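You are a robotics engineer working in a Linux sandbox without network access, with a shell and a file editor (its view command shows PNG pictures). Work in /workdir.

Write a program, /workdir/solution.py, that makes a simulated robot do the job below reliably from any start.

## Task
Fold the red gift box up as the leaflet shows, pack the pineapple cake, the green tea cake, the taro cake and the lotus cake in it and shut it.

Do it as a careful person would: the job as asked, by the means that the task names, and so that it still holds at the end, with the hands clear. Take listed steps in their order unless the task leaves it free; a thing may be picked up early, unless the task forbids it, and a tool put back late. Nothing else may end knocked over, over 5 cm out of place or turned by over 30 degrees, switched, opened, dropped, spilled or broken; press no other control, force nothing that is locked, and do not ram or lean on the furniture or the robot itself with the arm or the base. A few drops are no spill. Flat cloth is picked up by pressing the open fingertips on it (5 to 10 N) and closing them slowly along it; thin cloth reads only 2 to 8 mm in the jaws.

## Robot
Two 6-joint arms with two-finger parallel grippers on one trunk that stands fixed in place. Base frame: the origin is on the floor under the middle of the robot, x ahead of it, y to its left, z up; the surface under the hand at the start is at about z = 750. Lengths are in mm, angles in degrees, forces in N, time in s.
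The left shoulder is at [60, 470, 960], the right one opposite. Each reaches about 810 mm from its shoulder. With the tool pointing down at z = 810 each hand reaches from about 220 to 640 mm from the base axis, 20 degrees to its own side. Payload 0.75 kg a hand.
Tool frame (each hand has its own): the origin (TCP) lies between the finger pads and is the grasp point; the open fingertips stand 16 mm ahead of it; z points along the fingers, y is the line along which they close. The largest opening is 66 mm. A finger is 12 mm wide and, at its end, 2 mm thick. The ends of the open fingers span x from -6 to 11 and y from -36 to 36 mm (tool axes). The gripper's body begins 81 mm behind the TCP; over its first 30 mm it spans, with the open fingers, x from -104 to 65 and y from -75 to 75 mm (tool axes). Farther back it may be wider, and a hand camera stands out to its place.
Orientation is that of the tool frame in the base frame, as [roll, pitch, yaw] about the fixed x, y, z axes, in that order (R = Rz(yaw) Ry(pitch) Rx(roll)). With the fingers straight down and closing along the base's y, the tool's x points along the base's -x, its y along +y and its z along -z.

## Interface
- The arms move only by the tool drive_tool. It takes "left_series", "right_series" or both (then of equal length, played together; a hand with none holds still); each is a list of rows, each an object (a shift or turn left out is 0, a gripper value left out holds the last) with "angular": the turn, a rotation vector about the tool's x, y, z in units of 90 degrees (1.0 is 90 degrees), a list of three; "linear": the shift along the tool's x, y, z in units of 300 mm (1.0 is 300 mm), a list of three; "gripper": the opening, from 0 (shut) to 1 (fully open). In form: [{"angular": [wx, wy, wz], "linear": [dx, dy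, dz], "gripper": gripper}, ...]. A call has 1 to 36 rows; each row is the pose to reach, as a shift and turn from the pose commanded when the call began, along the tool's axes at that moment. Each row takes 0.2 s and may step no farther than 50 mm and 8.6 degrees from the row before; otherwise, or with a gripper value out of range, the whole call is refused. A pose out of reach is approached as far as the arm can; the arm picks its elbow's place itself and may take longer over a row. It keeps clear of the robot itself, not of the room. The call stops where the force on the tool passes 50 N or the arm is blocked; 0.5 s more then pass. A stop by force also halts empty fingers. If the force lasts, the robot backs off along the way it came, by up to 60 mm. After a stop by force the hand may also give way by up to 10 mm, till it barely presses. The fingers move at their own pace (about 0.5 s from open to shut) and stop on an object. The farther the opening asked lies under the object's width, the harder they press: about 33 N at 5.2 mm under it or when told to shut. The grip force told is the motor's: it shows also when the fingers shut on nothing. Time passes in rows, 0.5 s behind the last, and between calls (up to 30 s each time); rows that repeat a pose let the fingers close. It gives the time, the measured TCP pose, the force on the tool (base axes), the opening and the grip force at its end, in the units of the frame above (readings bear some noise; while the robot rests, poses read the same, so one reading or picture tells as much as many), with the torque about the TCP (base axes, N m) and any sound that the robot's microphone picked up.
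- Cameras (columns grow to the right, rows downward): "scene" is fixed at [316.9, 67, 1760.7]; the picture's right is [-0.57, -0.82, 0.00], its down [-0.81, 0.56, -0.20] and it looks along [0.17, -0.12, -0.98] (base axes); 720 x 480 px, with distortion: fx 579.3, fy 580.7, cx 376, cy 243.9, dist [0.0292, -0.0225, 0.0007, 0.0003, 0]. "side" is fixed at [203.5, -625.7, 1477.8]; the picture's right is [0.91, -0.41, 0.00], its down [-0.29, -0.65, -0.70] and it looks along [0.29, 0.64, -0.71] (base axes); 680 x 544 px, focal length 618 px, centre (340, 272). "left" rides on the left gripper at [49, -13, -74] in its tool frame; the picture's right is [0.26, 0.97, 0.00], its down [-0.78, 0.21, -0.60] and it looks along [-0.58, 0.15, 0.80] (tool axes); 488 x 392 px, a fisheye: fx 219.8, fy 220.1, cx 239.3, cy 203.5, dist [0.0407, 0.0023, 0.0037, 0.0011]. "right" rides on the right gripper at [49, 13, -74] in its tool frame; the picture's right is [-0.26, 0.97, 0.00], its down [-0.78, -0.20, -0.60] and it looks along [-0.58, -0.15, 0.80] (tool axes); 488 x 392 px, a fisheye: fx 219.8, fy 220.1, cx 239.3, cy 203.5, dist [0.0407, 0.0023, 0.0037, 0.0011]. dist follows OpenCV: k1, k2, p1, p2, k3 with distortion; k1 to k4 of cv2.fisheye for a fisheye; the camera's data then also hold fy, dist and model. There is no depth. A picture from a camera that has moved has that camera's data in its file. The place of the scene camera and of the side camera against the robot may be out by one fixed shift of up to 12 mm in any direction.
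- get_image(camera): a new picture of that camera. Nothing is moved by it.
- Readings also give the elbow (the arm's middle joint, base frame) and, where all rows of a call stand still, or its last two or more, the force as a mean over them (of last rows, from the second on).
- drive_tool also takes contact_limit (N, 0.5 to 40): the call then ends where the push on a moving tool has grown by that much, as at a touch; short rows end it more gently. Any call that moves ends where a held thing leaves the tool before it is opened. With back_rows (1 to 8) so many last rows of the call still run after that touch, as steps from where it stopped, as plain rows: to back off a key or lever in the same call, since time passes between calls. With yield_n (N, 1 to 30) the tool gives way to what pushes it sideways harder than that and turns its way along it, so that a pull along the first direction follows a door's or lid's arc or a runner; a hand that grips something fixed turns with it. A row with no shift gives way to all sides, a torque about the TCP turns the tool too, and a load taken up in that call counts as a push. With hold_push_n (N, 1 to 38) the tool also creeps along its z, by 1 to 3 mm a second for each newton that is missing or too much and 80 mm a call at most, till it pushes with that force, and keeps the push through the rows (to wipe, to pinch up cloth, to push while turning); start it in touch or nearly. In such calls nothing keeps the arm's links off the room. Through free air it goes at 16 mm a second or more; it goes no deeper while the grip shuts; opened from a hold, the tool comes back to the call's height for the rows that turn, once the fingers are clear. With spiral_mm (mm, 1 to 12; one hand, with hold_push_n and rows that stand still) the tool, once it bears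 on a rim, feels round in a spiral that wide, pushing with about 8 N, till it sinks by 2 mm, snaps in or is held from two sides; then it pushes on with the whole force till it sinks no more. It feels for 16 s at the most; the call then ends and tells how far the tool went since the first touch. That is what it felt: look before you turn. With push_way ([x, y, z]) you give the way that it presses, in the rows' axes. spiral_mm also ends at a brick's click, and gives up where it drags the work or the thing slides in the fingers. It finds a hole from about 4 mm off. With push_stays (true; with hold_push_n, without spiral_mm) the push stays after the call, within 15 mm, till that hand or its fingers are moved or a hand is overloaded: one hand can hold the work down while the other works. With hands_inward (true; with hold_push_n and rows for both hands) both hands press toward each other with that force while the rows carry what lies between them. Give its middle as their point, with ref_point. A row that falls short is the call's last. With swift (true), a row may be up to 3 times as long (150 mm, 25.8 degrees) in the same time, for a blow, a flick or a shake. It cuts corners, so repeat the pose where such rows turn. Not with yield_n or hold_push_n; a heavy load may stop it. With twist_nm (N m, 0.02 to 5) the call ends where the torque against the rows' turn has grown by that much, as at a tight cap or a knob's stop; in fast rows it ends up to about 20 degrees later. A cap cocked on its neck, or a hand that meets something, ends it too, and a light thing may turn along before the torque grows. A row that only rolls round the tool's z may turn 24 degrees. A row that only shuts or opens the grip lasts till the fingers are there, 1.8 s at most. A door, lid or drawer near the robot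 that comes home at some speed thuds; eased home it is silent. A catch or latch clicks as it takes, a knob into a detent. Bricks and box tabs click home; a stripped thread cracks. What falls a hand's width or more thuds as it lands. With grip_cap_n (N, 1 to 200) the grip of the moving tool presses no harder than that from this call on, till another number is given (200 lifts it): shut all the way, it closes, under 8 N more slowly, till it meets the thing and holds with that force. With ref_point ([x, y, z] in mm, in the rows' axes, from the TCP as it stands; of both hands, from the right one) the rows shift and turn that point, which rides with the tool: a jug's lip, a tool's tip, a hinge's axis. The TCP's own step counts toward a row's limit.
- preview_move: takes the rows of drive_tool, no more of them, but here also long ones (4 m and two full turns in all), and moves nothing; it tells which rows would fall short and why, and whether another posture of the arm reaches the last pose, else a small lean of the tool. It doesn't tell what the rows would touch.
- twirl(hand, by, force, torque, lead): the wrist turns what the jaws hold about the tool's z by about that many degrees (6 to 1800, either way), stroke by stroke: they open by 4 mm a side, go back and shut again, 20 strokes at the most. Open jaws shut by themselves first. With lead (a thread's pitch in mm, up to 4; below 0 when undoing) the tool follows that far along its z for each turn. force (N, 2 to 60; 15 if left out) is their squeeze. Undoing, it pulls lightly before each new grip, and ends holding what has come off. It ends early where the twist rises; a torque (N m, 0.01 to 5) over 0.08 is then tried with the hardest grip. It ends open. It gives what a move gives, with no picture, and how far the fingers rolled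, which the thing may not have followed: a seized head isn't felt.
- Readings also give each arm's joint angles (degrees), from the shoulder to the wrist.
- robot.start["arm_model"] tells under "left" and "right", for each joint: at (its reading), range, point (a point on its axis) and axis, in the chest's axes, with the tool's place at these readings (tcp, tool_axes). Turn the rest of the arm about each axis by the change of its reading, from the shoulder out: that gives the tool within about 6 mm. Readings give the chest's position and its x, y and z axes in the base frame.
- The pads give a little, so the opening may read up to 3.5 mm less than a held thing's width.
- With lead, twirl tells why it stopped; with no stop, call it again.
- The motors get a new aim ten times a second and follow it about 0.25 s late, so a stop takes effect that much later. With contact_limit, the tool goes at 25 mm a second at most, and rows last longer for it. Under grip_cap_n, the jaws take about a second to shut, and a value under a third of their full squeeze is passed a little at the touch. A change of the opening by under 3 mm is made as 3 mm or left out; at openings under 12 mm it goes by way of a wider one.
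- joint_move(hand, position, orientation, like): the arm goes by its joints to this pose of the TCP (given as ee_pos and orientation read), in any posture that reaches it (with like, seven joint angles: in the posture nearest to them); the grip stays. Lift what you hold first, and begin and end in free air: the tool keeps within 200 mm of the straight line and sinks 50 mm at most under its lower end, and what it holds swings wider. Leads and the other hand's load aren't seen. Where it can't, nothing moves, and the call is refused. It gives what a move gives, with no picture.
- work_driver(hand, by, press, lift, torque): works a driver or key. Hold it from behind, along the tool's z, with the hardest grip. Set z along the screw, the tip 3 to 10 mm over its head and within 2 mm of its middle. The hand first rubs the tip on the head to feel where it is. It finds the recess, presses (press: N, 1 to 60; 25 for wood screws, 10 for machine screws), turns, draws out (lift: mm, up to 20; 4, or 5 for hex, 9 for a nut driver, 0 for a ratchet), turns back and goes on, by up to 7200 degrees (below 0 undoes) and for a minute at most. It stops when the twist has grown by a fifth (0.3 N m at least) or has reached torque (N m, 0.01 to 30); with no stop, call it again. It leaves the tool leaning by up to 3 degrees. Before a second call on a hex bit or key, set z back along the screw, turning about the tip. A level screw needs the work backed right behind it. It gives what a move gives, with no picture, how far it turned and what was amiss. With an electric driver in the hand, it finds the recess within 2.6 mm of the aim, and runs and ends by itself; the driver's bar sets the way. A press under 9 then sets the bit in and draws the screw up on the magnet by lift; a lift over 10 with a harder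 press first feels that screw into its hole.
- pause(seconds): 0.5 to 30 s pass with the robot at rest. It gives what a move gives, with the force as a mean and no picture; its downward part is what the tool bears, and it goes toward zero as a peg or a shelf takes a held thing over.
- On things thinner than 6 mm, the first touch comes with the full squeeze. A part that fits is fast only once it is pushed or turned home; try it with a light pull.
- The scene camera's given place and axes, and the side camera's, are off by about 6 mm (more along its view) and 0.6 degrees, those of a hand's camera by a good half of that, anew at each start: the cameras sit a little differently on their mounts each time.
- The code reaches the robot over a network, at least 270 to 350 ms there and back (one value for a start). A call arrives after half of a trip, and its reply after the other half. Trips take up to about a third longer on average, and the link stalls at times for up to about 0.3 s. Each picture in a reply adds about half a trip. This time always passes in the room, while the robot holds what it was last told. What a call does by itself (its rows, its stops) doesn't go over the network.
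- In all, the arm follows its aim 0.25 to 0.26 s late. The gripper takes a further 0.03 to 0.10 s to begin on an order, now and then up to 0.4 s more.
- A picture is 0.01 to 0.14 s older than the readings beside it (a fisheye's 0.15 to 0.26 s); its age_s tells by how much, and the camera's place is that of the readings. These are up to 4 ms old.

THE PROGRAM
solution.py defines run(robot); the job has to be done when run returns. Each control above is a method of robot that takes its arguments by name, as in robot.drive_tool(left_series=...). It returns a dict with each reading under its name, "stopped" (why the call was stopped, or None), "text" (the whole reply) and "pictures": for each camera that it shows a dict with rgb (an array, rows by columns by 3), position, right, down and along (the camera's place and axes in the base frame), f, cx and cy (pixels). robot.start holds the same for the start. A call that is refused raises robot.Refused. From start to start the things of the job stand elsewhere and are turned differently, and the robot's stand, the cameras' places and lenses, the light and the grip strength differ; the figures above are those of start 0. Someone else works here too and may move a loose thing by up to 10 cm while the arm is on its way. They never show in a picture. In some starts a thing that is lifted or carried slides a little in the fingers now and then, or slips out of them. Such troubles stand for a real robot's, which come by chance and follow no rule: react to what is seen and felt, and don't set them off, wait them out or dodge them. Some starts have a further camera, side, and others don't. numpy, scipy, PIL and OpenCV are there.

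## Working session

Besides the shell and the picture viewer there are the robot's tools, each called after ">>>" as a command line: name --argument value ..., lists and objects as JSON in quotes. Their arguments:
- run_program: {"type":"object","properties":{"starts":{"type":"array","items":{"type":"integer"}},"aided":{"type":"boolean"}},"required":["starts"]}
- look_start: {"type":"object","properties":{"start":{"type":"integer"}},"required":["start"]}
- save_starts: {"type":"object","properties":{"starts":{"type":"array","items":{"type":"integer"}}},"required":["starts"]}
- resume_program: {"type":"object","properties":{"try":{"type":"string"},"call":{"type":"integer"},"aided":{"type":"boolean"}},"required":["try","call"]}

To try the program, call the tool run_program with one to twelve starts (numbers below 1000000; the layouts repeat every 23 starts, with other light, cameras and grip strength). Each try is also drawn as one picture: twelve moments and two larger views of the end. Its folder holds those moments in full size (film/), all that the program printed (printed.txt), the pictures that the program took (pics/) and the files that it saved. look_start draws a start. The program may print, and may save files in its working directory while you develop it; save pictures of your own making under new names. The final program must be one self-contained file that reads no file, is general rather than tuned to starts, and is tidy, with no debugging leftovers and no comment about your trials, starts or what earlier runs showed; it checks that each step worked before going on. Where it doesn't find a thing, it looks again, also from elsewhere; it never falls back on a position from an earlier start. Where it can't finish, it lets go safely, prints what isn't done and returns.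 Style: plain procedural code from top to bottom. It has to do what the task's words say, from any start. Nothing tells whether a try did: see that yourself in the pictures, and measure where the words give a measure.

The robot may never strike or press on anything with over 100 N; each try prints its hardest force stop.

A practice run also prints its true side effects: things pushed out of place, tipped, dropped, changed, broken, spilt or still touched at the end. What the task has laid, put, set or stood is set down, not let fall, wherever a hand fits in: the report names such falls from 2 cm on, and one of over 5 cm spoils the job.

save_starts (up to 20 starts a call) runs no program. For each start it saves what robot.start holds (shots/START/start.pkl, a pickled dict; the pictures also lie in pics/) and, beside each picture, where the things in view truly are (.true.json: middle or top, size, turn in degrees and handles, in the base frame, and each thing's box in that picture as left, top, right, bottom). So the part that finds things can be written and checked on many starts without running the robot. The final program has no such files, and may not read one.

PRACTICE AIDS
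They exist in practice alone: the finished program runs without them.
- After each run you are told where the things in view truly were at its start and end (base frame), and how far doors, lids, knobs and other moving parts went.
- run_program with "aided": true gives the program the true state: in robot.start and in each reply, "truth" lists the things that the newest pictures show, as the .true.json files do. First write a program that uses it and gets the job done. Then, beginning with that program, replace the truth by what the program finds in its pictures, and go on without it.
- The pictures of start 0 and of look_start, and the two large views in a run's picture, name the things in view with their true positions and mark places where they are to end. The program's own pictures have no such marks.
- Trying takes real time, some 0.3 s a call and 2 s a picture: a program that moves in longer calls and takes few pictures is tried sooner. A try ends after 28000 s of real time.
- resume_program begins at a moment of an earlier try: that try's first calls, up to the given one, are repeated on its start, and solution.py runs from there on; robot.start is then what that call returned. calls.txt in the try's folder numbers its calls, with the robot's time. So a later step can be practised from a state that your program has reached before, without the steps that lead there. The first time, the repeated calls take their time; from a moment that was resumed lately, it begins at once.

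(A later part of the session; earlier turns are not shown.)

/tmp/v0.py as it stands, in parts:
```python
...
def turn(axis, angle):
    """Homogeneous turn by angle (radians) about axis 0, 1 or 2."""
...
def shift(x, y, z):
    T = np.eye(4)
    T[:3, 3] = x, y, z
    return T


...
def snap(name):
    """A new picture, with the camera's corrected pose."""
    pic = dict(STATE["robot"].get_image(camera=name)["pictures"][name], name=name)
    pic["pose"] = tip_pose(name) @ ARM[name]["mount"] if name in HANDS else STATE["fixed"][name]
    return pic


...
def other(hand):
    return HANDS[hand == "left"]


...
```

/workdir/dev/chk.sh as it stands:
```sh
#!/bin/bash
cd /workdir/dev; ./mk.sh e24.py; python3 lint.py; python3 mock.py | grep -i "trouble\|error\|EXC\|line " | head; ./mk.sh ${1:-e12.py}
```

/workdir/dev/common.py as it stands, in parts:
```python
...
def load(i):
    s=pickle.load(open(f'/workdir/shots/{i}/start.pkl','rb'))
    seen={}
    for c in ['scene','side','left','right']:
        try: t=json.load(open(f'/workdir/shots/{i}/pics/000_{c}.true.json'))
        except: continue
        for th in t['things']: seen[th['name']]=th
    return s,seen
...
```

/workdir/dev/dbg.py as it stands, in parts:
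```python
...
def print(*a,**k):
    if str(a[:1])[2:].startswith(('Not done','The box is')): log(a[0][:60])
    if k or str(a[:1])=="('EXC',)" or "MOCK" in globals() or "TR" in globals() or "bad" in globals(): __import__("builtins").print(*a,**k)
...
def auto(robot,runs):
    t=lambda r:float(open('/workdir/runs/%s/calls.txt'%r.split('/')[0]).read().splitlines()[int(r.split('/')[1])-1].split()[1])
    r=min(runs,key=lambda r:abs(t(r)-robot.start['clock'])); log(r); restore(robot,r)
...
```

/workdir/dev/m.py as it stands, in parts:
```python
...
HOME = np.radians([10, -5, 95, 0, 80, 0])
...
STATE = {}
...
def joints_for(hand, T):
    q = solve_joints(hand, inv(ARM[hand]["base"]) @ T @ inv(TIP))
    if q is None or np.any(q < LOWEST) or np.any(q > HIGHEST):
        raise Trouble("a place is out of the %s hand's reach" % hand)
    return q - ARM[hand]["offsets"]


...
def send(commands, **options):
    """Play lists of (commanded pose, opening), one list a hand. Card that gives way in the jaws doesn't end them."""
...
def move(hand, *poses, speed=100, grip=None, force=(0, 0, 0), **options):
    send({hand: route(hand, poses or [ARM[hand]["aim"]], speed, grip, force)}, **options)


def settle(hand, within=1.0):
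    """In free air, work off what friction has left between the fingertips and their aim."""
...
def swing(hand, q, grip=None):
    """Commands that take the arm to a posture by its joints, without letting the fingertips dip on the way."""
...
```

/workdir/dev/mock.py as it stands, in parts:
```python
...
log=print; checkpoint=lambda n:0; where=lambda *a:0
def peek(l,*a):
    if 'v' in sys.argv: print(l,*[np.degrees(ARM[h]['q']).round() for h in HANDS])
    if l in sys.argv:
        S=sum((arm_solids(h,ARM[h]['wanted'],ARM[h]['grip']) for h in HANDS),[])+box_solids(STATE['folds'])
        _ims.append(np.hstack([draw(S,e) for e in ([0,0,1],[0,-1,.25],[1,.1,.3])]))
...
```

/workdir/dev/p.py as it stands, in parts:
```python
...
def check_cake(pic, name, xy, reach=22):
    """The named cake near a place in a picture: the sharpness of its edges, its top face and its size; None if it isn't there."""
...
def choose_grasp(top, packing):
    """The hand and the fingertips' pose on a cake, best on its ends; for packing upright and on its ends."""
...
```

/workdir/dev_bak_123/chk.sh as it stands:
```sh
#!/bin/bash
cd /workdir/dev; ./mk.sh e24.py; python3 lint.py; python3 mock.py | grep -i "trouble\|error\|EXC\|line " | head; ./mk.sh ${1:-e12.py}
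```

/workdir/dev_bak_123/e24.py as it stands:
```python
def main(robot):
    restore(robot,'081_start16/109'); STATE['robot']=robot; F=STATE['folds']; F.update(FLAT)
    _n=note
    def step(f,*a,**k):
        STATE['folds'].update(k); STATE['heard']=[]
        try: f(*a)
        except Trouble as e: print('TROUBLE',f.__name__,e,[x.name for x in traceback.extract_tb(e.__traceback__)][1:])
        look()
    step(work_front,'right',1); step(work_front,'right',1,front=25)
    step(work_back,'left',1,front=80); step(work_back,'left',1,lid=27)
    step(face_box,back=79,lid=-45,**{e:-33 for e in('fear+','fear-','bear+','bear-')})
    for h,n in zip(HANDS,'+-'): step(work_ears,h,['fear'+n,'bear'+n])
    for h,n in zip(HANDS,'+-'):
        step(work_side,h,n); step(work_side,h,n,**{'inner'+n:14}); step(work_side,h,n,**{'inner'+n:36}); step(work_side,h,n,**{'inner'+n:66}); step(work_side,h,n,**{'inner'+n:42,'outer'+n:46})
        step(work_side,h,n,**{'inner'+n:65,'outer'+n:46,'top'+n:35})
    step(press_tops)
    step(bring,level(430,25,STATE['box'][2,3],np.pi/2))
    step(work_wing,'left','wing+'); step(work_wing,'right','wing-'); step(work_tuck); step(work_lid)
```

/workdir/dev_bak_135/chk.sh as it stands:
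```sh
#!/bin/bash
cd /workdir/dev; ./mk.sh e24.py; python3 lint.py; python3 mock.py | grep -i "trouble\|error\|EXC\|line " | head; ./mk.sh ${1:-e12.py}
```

```bash
cd /workdir/dev && python3 -c "
import pickle,glob
for r in ['1056','1060','1053','1059','1051']:
    f=sorted(glob.glob('/workdir/runs/186_start%s/over*.pkl'%r))[0]
    p,b,t=pickle.load(open(f,'rb'))
    print(r,[(k[0],v['size'],round(v['centre'][2]),v.get('tilt')) for k,v in t.items() if 'cake' in k],b[2,3])
"
cat > e72.py <<'E'
def main(robot):
    auto(robot,RUNS); global note; _n=note; R=[]
    def note(r): R.append(r); return _n(r)
    name=NAMES[[abs(robot.start['clock']-float(open('/workdir/runs/%s/calls.txt'%r.split('/')[0]).read().splitlines()[int(r.split('/')[1])-1].split()[1]))<0.3 for r in RUNS].index(True)]
    for name in [name]:
        top,size=STATE['cakes'][name]; h,grasp=choose_grasp(top,robot.start['clock']>300)
        send({h: swing(h, joints_for(h, top@grasp@shift(0,0,-80)), 66), other(h): swing(other(h), HOME)}); settle(h,2)
        def s(r): return '%.1f/%.1f%s%s'%(W-r[h+'_grip_width'],r[h+'_finger_force'],'C'*('crack' in r['text']),'S'*bool(r['stopped']))
        for under in (2,2,3,3,4,4):
            fit=check_cake(snap(h),name,top[:2,3]); seen=fit[1]@turn(2,np.pi*(fit[1][:2,0]@top[:2,0]<0))
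            W=round(np.abs(grasp[:2,1])@size[:2])
            move(h,seen@grasp@shift(0,0,-28)); settle(h)
            move(h,seen@grasp,speed=40); settle(h); R.clear()
            move(h,grip=W-under); 
            if under==2: peek('grip',[h])
            move(h,shift(0,0,34)@seen@grasp,speed=60); STATE['robot'].truth={}; snap(h); z=STATE['robot'].truth.get(name+' cake',{}).get('centre')
            move(h,shift(0,0,3)@seen@grasp,speed=30); move(h,grip=66)
            log(name[0],h,W,under,'>'.join(map(s,R[:-1])),z,'tilt',np.degrees(np.arccos(-grasp[2,2])).round())
            move(h,seen@grasp@shift(0,0,-80),grip=66)
        E=[]
        for u in (2,3,4): move(h,grip=W-u); E.append(s(R[-1])); move(h,grip=66)
        log('empty',*E)
RUNS=['186_start1056/54','186_start1060/54','186_start1053/363','186_start1059/484']
NAMES=['pineapple','taro','taro','pineapple']
E
./chk.sh e72.py && echo built
```

```text
1056 [('p', [54.0, 33.0, 22.0], 757, 0), ('g', [54.0, 33.0, 22.0], 757, 0), ('t', [54.0, 33.0, 22.0], 757, 0), ('l', [54.0, 33.0, 22.0], 757, 0)] 746.8186470348139
1060 [('p', [54.0, 33.0, 22.0], 752, 0), ('g', [54.0, 33.0, 22.0], 752, 0), ('t', [54.0, 33.0, 22.0], 752, 0), ('l', [54.0, 33.0, 22.0], 752, 0)] 741.6845834223983
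1053 [('p', [54.0, 33.0, 22.0], 761, 0), ('g', [54.0, 33.0, 22.0], 761, 0), ('t', [54.0, 33.0, 22.0], 761, 0), ('l', [54.0, 33.0, 22.0], 761, 0)] 751.8508813985662
1059 [('p', [54.0, 33.0, 22.0], 765, 0), ('g', [54.0, 33.0, 22.0], 765, 0), ('t', [54.0, 33.0, 22.0], 768, 0), ('l', [54.0, 33.0, 22.0], 768, 0)] 754.2424910766821
1051 [('p', [54.0, 33.0, 22.0], 764, 0), ('g', [54.0, 33.0, 22.0], 764, 0), ('t', [54.0, 33.0, 22.0], 764, 0), ('l', [54.0, 33.0, 22.0], 764, 0)] 753.5841242802691
undefined set() unused set()
built
```

>>> resume_program --try "186_start1056" --call 54 --aided true

```text
start 1056: the program ran to its end; ended at 228 s after 86 calls; force stops 0; side effects: none; picture: runs/187_start1056/film.png
truly, at the start (base frame, mm): red gift box middle [356.0, 37.0, 748.0], turned -89.0 degrees; pineapple cake middle [311.0, 292.0, 757.0], turned -75.0 degrees; red gift box inside top [360.0, 37.0, 749.0], turned -89.0 degrees; green tea cake middle [508.0, 268.0, 757.0], turned 103.0 degrees; taro cake middle [426.0, -216.0, 757.0], turned -149.0 degrees; lotus cake middle [440.0, -311.0, 757.0], turned -125.0 degrees; red gift box left inner wall middle [352.0, 211.0, 748.0], turned to 0.0 degrees (shut 90.0, open 0.0); red gift box left wall top middle [353.0, 182.0, 748.0], turned to 0.0 degrees (shut 90.0, open 0.0); red gift box left outer wall middle [354.0, 152.0, 748.0], turned to -0.0 degrees (shut 90.0, open 0.0); red gift box left back ear middle [433.0, 147.0, 748.0], turned to 0.0 degrees (shut 90.0, open 0.0); red gift box left front ear middle [275.0, 144.0, 748.0], turned to -0.0 degrees (shut 90.0, open 0.0); red gift box left lid wing middle [515.0, 137.0, 748.0], turned to 0.0 degrees (shut 90.0, open 0.0); red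 gift box right inner wall middle [360.0, -137.0, 748.0], turned to 0.0 degrees (shut 90.0, open 0.0); red gift box right wall top middle [359.0, -108.0, 748.0], turned to 0.0 degrees (shut 90.0, open 0.0); red gift box right outer wall middle [359.0, -78.0, 748.0], turned to -0.0 degrees (shut 90.0, open 0.0); red gift box right front ear middle [280.0, -73.0, 748.0], turned to -0.0 degrees (shut 90.0, open 0.0)
truly, at the end (base frame, mm): red gift box middle [356.0, 37.0, 748.0], turned -89.0 degrees; pineapple cake middle [309.0, 305.0, 757.0], turned -76.0 degrees; red gift box inside top [360.0, 37.0, 749.0], turned -89.0 degrees; green tea cake middle [508.0, 268.0, 757.0], turned 103.0 degrees; taro cake middle [426.0, -216.0, 757.0], turned -149.0 degrees; lotus cake middle [440.0, -311.0, 757.0], turned -125.0 degrees; red gift box left inner wall middle [352.0, 211.0, 748.0], turned to 0.0 degrees (shut 90.0, open 0.0); red gift box left wall top middle [353.0, 182.0, 748.0], turned to 0.0 degrees (shut 90.0, open 0.0); red gift box left outer wall middle [354.0, 152.0, 748.0], turned to -0.0 degrees (shut 90.0, open 0.0); red gift box left front ear middle [275.0, 144.0, 748.0], turned to -0.0 degrees (shut 90.0, open 0.0); red gift box left back ear middle [433.0, 147.0, 748.0], turned to 0.0 degrees (shut 90.0, open 0.0); red gift box left lid wing middle [515.0, 137.0, 748.0], turned to 0.0 degrees (shut 90.0, open 0.0); red gift box front wall middle [276.0, 35.0, 748.0], turned to 0.0 degrees (shut 90.0, open 0.0); red gift box back wall middle [437.0, 39.0, 748.0], turned to -0.0 degrees (shut 90.0, open 0.0); red gift box lid middle [516.0, 41.0, 748.0], turned to -0.0 degrees (shut 90.0, open 0.0); red gift box right front ear middle [280.0, -73.0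, 748.0], turned to -0.0 degrees (shut 90.0, open 0.0)
truly, parts that move: red gift box left inner wall turns from 90 (shut) to 0 (open) degrees: 0 at the start, 0 to 0 on the way, 0 at the end; red gift box left wall top turns from 90 (shut) to 0 (open) degrees: 0 at the start, 0 to 0 on the way, 0 at the end; red gift box left outer wall turns from 90 (shut) to 0 (open) degrees: -0 at the start, -0 to -0 on the way, -0 at the end; red gift box left back ear turns from 90 (shut) to 0 (open) degrees: 0 at the start, 0 to 0 on the way, 0 at the end; red gift box left front ear turns from 90 (shut) to 0 (open) degrees: -0 at the start, -0 to -0 on the way, -0 at the end; red gift box left lid wing turns from 90 (shut) to 0 (open) degrees: 0 at the start, 0 to 0 on the way, 0 at the end; red gift box right inner wall turns from 90 (shut) to 0 (open) degrees: 0 at the start, 0 to 0 on the way, 0 at the end; red gift box right wall top turns from 90 (shut) to 0 (open) degrees: 0 at the start, 0 to 0 on the way, 0 at the end
```

>>> resume_program --try "186_start1060" --call 54 --aided true

```text
start 1060: the program ran to its end; ended at 235 s after 89 calls; force stops 0; side effects: cake pineapple broken; picture: runs/188_start1060/film.png
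truly, at the start (base frame, mm): red gift box middle [396.0, 18.0, 743.0], turned -35.0 degrees; pineapple cake middle [324.0, 535.0, 752.0], turned -56.0 degrees; red gift box inside top [398.0, 21.0, 744.0], turned -35.0 degrees; green tea cake middle [367.0, 406.0, 752.0], turned -96.0 degrees; taro cake middle [414.0, -206.0, 752.0], turned 29.0 degrees; lotus cake middle [595.0, -188.0, 752.0], turned 42.0 degrees; red gift box left front ear middle [262.0, 16.0, 743.0], turned to -0.0 degrees (shut 90.0, open 0.0); red gift box front wall middle [349.0, -47.0, 743.0], turned to 0.0 degrees (shut 90.0, open 0.0); red gift box left outer wall middle [302.0, 85.0, 743.0], turned to -0.0 degrees (shut 90.0, open 0.0); red gift box left wall top middle [278.0, 102.0, 743.0], turned to 0.0 degrees (shut 90.0, open 0.0); red gift box right front ear middle [438.0, -109.0, 743.0], turned to -0.0 degrees (shut 90.0, open 0.0); red gift box left lid wing middle [411.0, 205.0, 743.0], turned to 0.0 degrees (shut 90.0, open 0.0); red gift box left inner wall middle [254.0, 119.0, 743.0], turned to 0.0 degrees (shut 90.0, open 0.0); red gift box right outer wall middle [490.0, -49.0, 743.0], turned to -0.0 degrees (shut 90.0, open 0.0); red gift box left back ear middle [353.0, 145.0, 743.0], turned to 0.0 degrees (shut 90.0, open 0.0); red gift box back wall middle [443.0, 84.0, 743.0], turned to -0.0 degrees (shut 90.0, open 0.0)
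truly, at the end (base frame, mm): red gift box middle [396.0, 18.0, 743.0], turned -35.0 degrees; pineapple cake middle [321.0, 540.0, 752.0], turned -57.0 degrees; red gift box inside top [398.0, 21.0, 744.0], turned -35.0 degrees; green tea cake middle [367.0, 406.0, 752.0], turned -96.0 degrees; taro cake middle [414.0, -206.0, 752.0], turned 29.0 degrees; lotus cake middle [595.0, -188.0, 752.0], turned 42.0 degrees; red gift box left lid wing middle [411.0, 205.0, 743.0], turned to 0.0 degrees (shut 90.0, open 0.0); red gift box tuck flap middle [532.0, 209.0, 743.0], turned to -0.0 degrees (shut 90.0, open 0.0); red gift box left back ear middle [353.0, 145.0, 743.0], turned to 0.0 degrees (shut 90.0, open 0.0); red gift box lid middle [488.0, 148.0, 743.0], turned to -0.0 degrees (shut 90.0, open 0.0); red gift box left inner wall middle [254.0, 119.0, 743.0], turned to 0.0 degrees (shut 90.0, open 0.0); red gift box right front ear middle [438.0, -109.0, 743.0], turned to -0.0 degrees (shut 90.0, open 0.0)
truly, parts that move: red gift box left front ear turns from 90 (shut) to 0 (open) degrees: -0 at the start, -0 to -0 on the way, -0 at the end; red gift box front wall turns from 90 (shut) to 0 (open) degrees: 0 at the start, 0 to 0 on the way, 0 at the end; red gift box left outer wall turns from 90 (shut) to 0 (open) degrees: -0 at the start, -0 to -0 on the way, -0 at the end; red gift box left wall top turns from 90 (shut) to 0 (open) degrees: 0 at the start, 0 to 0 on the way, 0 at the end; red gift box right front ear turns from 90 (shut) to 0 (open) degrees: -0 at the start, -0 to -0 on the way, -0 at the end; red gift box left lid wing turns from 90 (shut) to 0 (open) degrees: 0 at the start, 0 to 0 on the way, 0 at the end; red gift box left inner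 wall turns from 90 (shut) to 0 (open) degrees: 0 at the start, 0 to 0 on the way, 0 at the end; red gift box right outer wall turns from 90 (shut) to 0 (open) degrees: -0 at the start, -0 to -0 on the way, -0 at the end
```

>>> resume_program --try "186_start1059" --call 484 --aided true

```text
start 1059: the program ran to its end; ended at 1093 s after 85 calls; force stops 0; side effects: none; picture: runs/189_start1059/film.png
truly, at the start (base frame, mm): red gift box middle [420.0, 152.0, 755.0], turned -68.0 degrees; pineapple cake middle [378.0, 407.0, 765.0], turned 60.0 degrees; red gift box inside top [423.0, 154.0, 757.0], turned -68.0 degrees; green tea cake middle [504.0, 407.0, 765.0], turned 59.0 degrees; taro cake middle [389.0, -126.0, 765.0], turned 23.0 degrees; lotus cake middle [570.0, -81.0, 765.0], turned 90.0 degrees; red gift box right front ear middle [386.0, 22.0, 755.0], turned to -0.0 degrees (shut 90.0, open 0.0); red gift box left front ear middle [306.0, 224.0, 755.0], turned to -0.0 degrees (shut 90.0, open 0.0); red gift box left outer wall middle [378.0, 259.0, 755.0], turned to -0.0 degrees (shut 90.0, open 0.0); red gift box left wall top middle [367.0, 287.0, 755.0], turned to 0.0 degrees (shut 90.0, open 0.0); red gift box left inner wall middle [356.0, 314.0, 755.0], turned to 0.0 degrees (shut 90.0, open 0.0); red gift box front wall middle [345.0, 123.0, 755.0], turned to 0.0 degrees (shut 90.0, open 0.0); red gift box left back ear middle [454.0, 282.0, 755.0], turned to 0.0 degrees (shut 90.0, open 0.0); red gift box right outer wall middle [462.0, 45.0, 755.0], turned to -0.0 degrees (shut 90.0, open 0.0); red gift box right wall top middle [473.0, 17.0, 755.0], turned to 0.0 degrees (shut 90.0, open 0.0); red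 gift box right inner wall middle [484.0, -10.0, 755.0], turned to 0.0 degrees (shut 90.0, open 0.0)
truly, at the end (base frame, mm): red gift box middle [401.0, 9.0, 755.0], turned 91.0 degrees; pineapple cake middle [333.0, 445.0, 765.0], turned 62.0 degrees; red gift box inside top [397.0, 9.0, 757.0], turned 91.0 degrees; green tea cake middle [341.0, 559.0, 765.0], turned 59.0 degrees; taro cake middle [417.0, -20.0, 768.0], turned 89.0 degrees; lotus cake middle [376.0, -21.0, 768.0], turned 90.0 degrees; red gift box right lid wing middle [306.0, 104.0, 845.0], turned to 1.1 degrees (shut 90.0, open 0.0); red gift box right wall top middle [400.0, 94.0, 808.0], turned to 93.4 degrees (shut 90.0, open 0.0); red gift box right outer wall middle [400.0, 97.0, 782.0], turned to 89.5 degrees (shut 90.0, open 0.0); red gift box right inner wall middle [400.0, 90.0, 782.0], turned to 85.9 degrees (shut 90.0, open 0.0); red gift box right front ear middle [431.0, 94.0, 781.0], turned to 89.5 degrees (shut 90.0, open 0.0); red gift box left lid wing middle [309.0, -88.0, 845.0], turned to 1.1 degrees (shut 90.0, open 0.0); red gift box left wall top middle [402.0, -76.0, 808.0], turned to 92.9 degrees (shut 90.0, open 0.0); red gift box left outer wall middle [402.0, -80.0, 782.0], turned to 89.5 degrees (shut 90.0, open 0.0); red gift box lid middle [308.0, 8.0, 844.0], turned to -46.1 degrees (shut 90.0, open 0.0); red gift box left inner wall middle [402.0, -73.0, 782.0], turned to 86.3 degrees (shut 90.0, open 0.0)
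truly, parts that move: red gift box right front ear turns from 90 (shut) to 0 (open) degrees: -0 at the start, -45.2 to 155.2 on the way, 89.5 at the end; red gift box left front ear turns from 90 (shut) to 0 (open) degrees: -0 at the start, -45.2 to 154.5 on the way, 89.5 at the end; red gift box left outer wall turns from 90 (shut) to 0 (open) degrees: -0 at the start, -0 to 90.5 on the way, 89.5 at the end; red gift box left wall top turns from 90 (shut) to 0 (open) degrees: 0 at the start, -3 to 94.5 on the way, 92.9 at the end; red gift box left inner wall turns from 90 (shut) to 0 (open) degrees: 0 at the start, -0.4 to 116.8 on the way, 86.3 at the end; red gift box front wall turns from 90 (shut) to 0 (open) degrees: 0 at the start, 0 to 152.5 on the way, 89.4 at the end; red gift box left back ear turns from 90 (shut) to 0 (open) degrees: 0 at the start, -33.4 to 160.5 on the way, 89.5 at the end; red gift box right outer wall turns from 90 (shut) to 0 (open) degrees: -0 at the start, -0 to 90.6 on the way, 89.5 at the end
```

```bash
cd /workdir/runs; for r in 187* 188* 189*; do echo $r; cut -c1-300 $r/log.txt; done
```

```text
187_start1056
186_start1056/54
  near pineapple [315. 289.] err [ 3.7 -3. ] -1 
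   ! 64 stopped in row 2 (left hand): the held thing left the tool; the commanded pose is now the measured one
#0 grip:  | box 356 37 748 -89 t0
p left 54 2 1.9/0.2S>1.9/0.3>1.7/0.4>1.9/0.4 [313.0, 292.0, 788.0] tilt 0.0
  near pineapple [314. 290.] err [ 3.5 -3. ] -1 
#1 grip:  | box 356 37 748 -89 t0
p left 54 2 2.0/0.0>2.0/0.1>1.6/1.6 [312.0, 291.0, 757.0] tilt 0.0
  near pineapple [313. 300.] err [ 4.  -2.1] -1 
p left 54 3 3.4/5.8>3.4/6.2>3.4/5.6 [311.0, 302.0, 793.0] tilt 0.0
  near pineapple [312. 302.] err [ 2.7 -2.3] -2 
p left 54 3 2.6/3.5>2.6/1.6>2.6/2.4 [309.0, 304.0, 794.0] tilt 0.0
  near pineapple [312. 302.] err [ 3.7 -3.3] -1 
   ! 116 stopped in row 2 (left hand): the held thing left the tool; the commanded pose is now the measured one
p left 54 4 6.4/23.5S>6.4/23.5>6.4/23.8>6.4/23.5 [310.0, 304.0, 794.0] tilt 0.0
  near pineapple [312. 303.] err [ 2.5 -2.3] -1 
p left 54 4 3.7/2.2>3.7/2.5>3.7/2.2 [311.0, 304.0, 793.0] tilt 0.0
empty 2.0/0.2 3.0/0.0 3.9/0.0
CHECKPOINT end call 140
188_start1060
186_start1060/54
  near pineapple [325. 534.] err [ 0.8 -0.7] 0 
   ! 67 stopped in row 2 (left hand): the held thing left the tool; the commanded pose is now the measured one
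#0 grip:  | box 396 18 743 -35 t0
p left 54 2 1.1/4.0S>1.1/3.8>1.1/4.2>1.1/3.8 [327.0, 536.0, 786.0] tilt 0.0
  near pineapple [325. 534.] err [ 0.7 -0.7] 0 
   ! 80 stopped in row 2 (left hand): the held thing left the tool; the commanded pose is now the measured one
#1 grip:  | box 396 18 743 -35 t0
p left 54 2 1.9/0.1S>1.9/0.4>1.9/0.0>1.9/0.1 [324.0, 535.0, 752.0] tilt 0.0
  near pineapple [326. 534.] err [ 1.1 -0.9] 1 
p left 54 3 2.7/0.1>2.7/0.0>2.7/0.1 [325.0, 535.0, 752.0] tilt 0.0
  near pineapple [326. 534.] err [ 1.1 -0.9] 1 
p left 54 3 3.0/0.0>3.0/0.2>2.4/2.0 [324.0, 535.0, 752.0] tilt 0.0
  near pineapple [324. 537.] err [ 0.5 -0.5] -1 
   ! 121 heard: crack
p left 54 4 3.8/0.2C>3.8/0.1>3.8/0.0 [323.0, 538.0, 752.0] tilt 0.0
  near pineapple [324. 537.] err [ 1.1 -0.6] 0 
p left 54 4 3.8/0.6>4.0/0.1>3.5/1.2 [321.0, 538.0, 752.0] tilt 0.0
empty 1.9/0.0 3.0/0.1 4.0/0.0
CHECKPOINT end call 143
189_start1059
186_start1059/484
  near pineapple [340. 440.] err [0.6 0.2] 0 
   ! 494 stopped in row 2 (left hand): the held thing left the tool; the commanded pose is now the measured one
#0 grip: back=89 bear+=90 fear+=90 inner+=86 outer+=90 outer-=90 top+=93 top-=93 | box 401 9 755 91 t0
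p left 54 2 2.4/0.0S>1.9/0.6>2.2/0.7>2.2/0.7 [339.0, 440.0, 796.0] tilt 0.0
  near pineapple [338. 441.] err [-0.2  1.2] 0 
#1 grip:  | box 401 9 755 91 t0
p left 54 2 1.9/0.3>1.9/0.2>1.9/0.3 [338.0, 441.0, 798.0] tilt 0.0
  near pineapple [337. 443.] err [-0.5  2.1] 1 
p left 54 3 2.4/1.8>2.4/1.2>2.4/1.5 [337.0, 442.0, 798.0] tilt 0.0
  near pineapple [337. 443.] err [0.5 1.1] 0 
p left 54 3 2.6/1.8>2.6/1.8>2.6/1.7 [336.0, 442.0, 799.0] tilt 0.0
  near pineapple [334. 443.] err [0.3 1.1] 1 
p left 54 4 2.9/3.1>2.9/2.6>2.9/3.2 [333.0, 443.0, 800.0] tilt 0.0
  near pineapple [333. 445.] err [-0.   0.9] 0 
p left 54 4 2.9/2.8>2.9/2.5>2.9/2.7 [335.0, 445.0, 801.0] tilt 0.0
empty 1.9/0.0 3.1/0.1 4.1/0.3
CHECKPOINT end call 569
```

```bash
cd /workdir/dev; ls /workdir/runs/188_start1060/pics | head -50; python3 -c "
import cv2,glob,numpy as np
fs=sorted(glob.glob('/workdir/runs/188_start1060/pics/*left.png'))
ims=[cv2.resize(cv2.imread(f)[90:290,130:370],None,fx=2,fy=2,interpolation=cv2.INTER_CUBIC) for f in fs]
for im,f in zip(ims,fs): cv2.putText(im,f[-12:],(5,20),0,0.6,(0,0,255),2)
ims=ims[:16]
while len(ims)%4: ims.append(ims[0]*0)
cv2.imwrite('/workdir/v/m.png',np.vstack([np.hstack(ims[i:i+4]) for i in range(0,len(ims),4)]))
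"
```

```text
069_side.json
069_side.png
075_left.json
075_left.png
087_left.json
087_left.png
090_left.json
090_left.png
094_left.json
094_left.png
103_left.json
103_left.png
105_left.json
105_left.png
110_left.json
110_left.png
123_left.json
123_left.png
127_left.json
127_left.png
138_left.json
138_left.png
143_left.json
143_left.png
151_left.json
151_left.png
155_left.json
155_left.png
163_left.json
163_left.png
--
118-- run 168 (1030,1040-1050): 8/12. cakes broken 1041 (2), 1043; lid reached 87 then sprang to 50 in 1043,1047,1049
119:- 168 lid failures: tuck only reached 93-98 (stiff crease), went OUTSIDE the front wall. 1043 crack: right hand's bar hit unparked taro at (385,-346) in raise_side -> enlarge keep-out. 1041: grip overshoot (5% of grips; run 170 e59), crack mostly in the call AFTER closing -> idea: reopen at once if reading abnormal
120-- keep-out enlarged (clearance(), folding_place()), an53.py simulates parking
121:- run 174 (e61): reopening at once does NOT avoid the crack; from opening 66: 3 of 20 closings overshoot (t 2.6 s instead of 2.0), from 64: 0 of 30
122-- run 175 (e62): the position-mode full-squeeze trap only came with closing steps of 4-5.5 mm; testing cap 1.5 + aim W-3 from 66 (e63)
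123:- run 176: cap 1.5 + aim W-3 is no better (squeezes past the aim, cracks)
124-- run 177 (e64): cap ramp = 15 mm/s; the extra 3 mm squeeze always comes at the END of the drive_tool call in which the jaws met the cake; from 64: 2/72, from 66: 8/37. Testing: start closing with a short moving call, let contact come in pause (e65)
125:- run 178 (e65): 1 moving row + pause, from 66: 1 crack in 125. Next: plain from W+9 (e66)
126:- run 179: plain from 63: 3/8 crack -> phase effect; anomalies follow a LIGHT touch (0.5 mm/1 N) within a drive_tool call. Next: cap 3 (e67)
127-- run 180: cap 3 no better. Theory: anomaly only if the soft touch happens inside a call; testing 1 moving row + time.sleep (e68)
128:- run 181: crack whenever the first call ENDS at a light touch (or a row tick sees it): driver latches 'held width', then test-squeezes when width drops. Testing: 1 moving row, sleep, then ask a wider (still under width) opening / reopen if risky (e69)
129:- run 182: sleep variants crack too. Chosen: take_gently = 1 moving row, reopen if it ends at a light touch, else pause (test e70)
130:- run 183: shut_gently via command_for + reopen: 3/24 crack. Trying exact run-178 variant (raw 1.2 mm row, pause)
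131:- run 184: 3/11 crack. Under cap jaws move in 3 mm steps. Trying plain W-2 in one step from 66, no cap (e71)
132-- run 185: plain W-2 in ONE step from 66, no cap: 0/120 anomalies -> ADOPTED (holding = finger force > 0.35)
```

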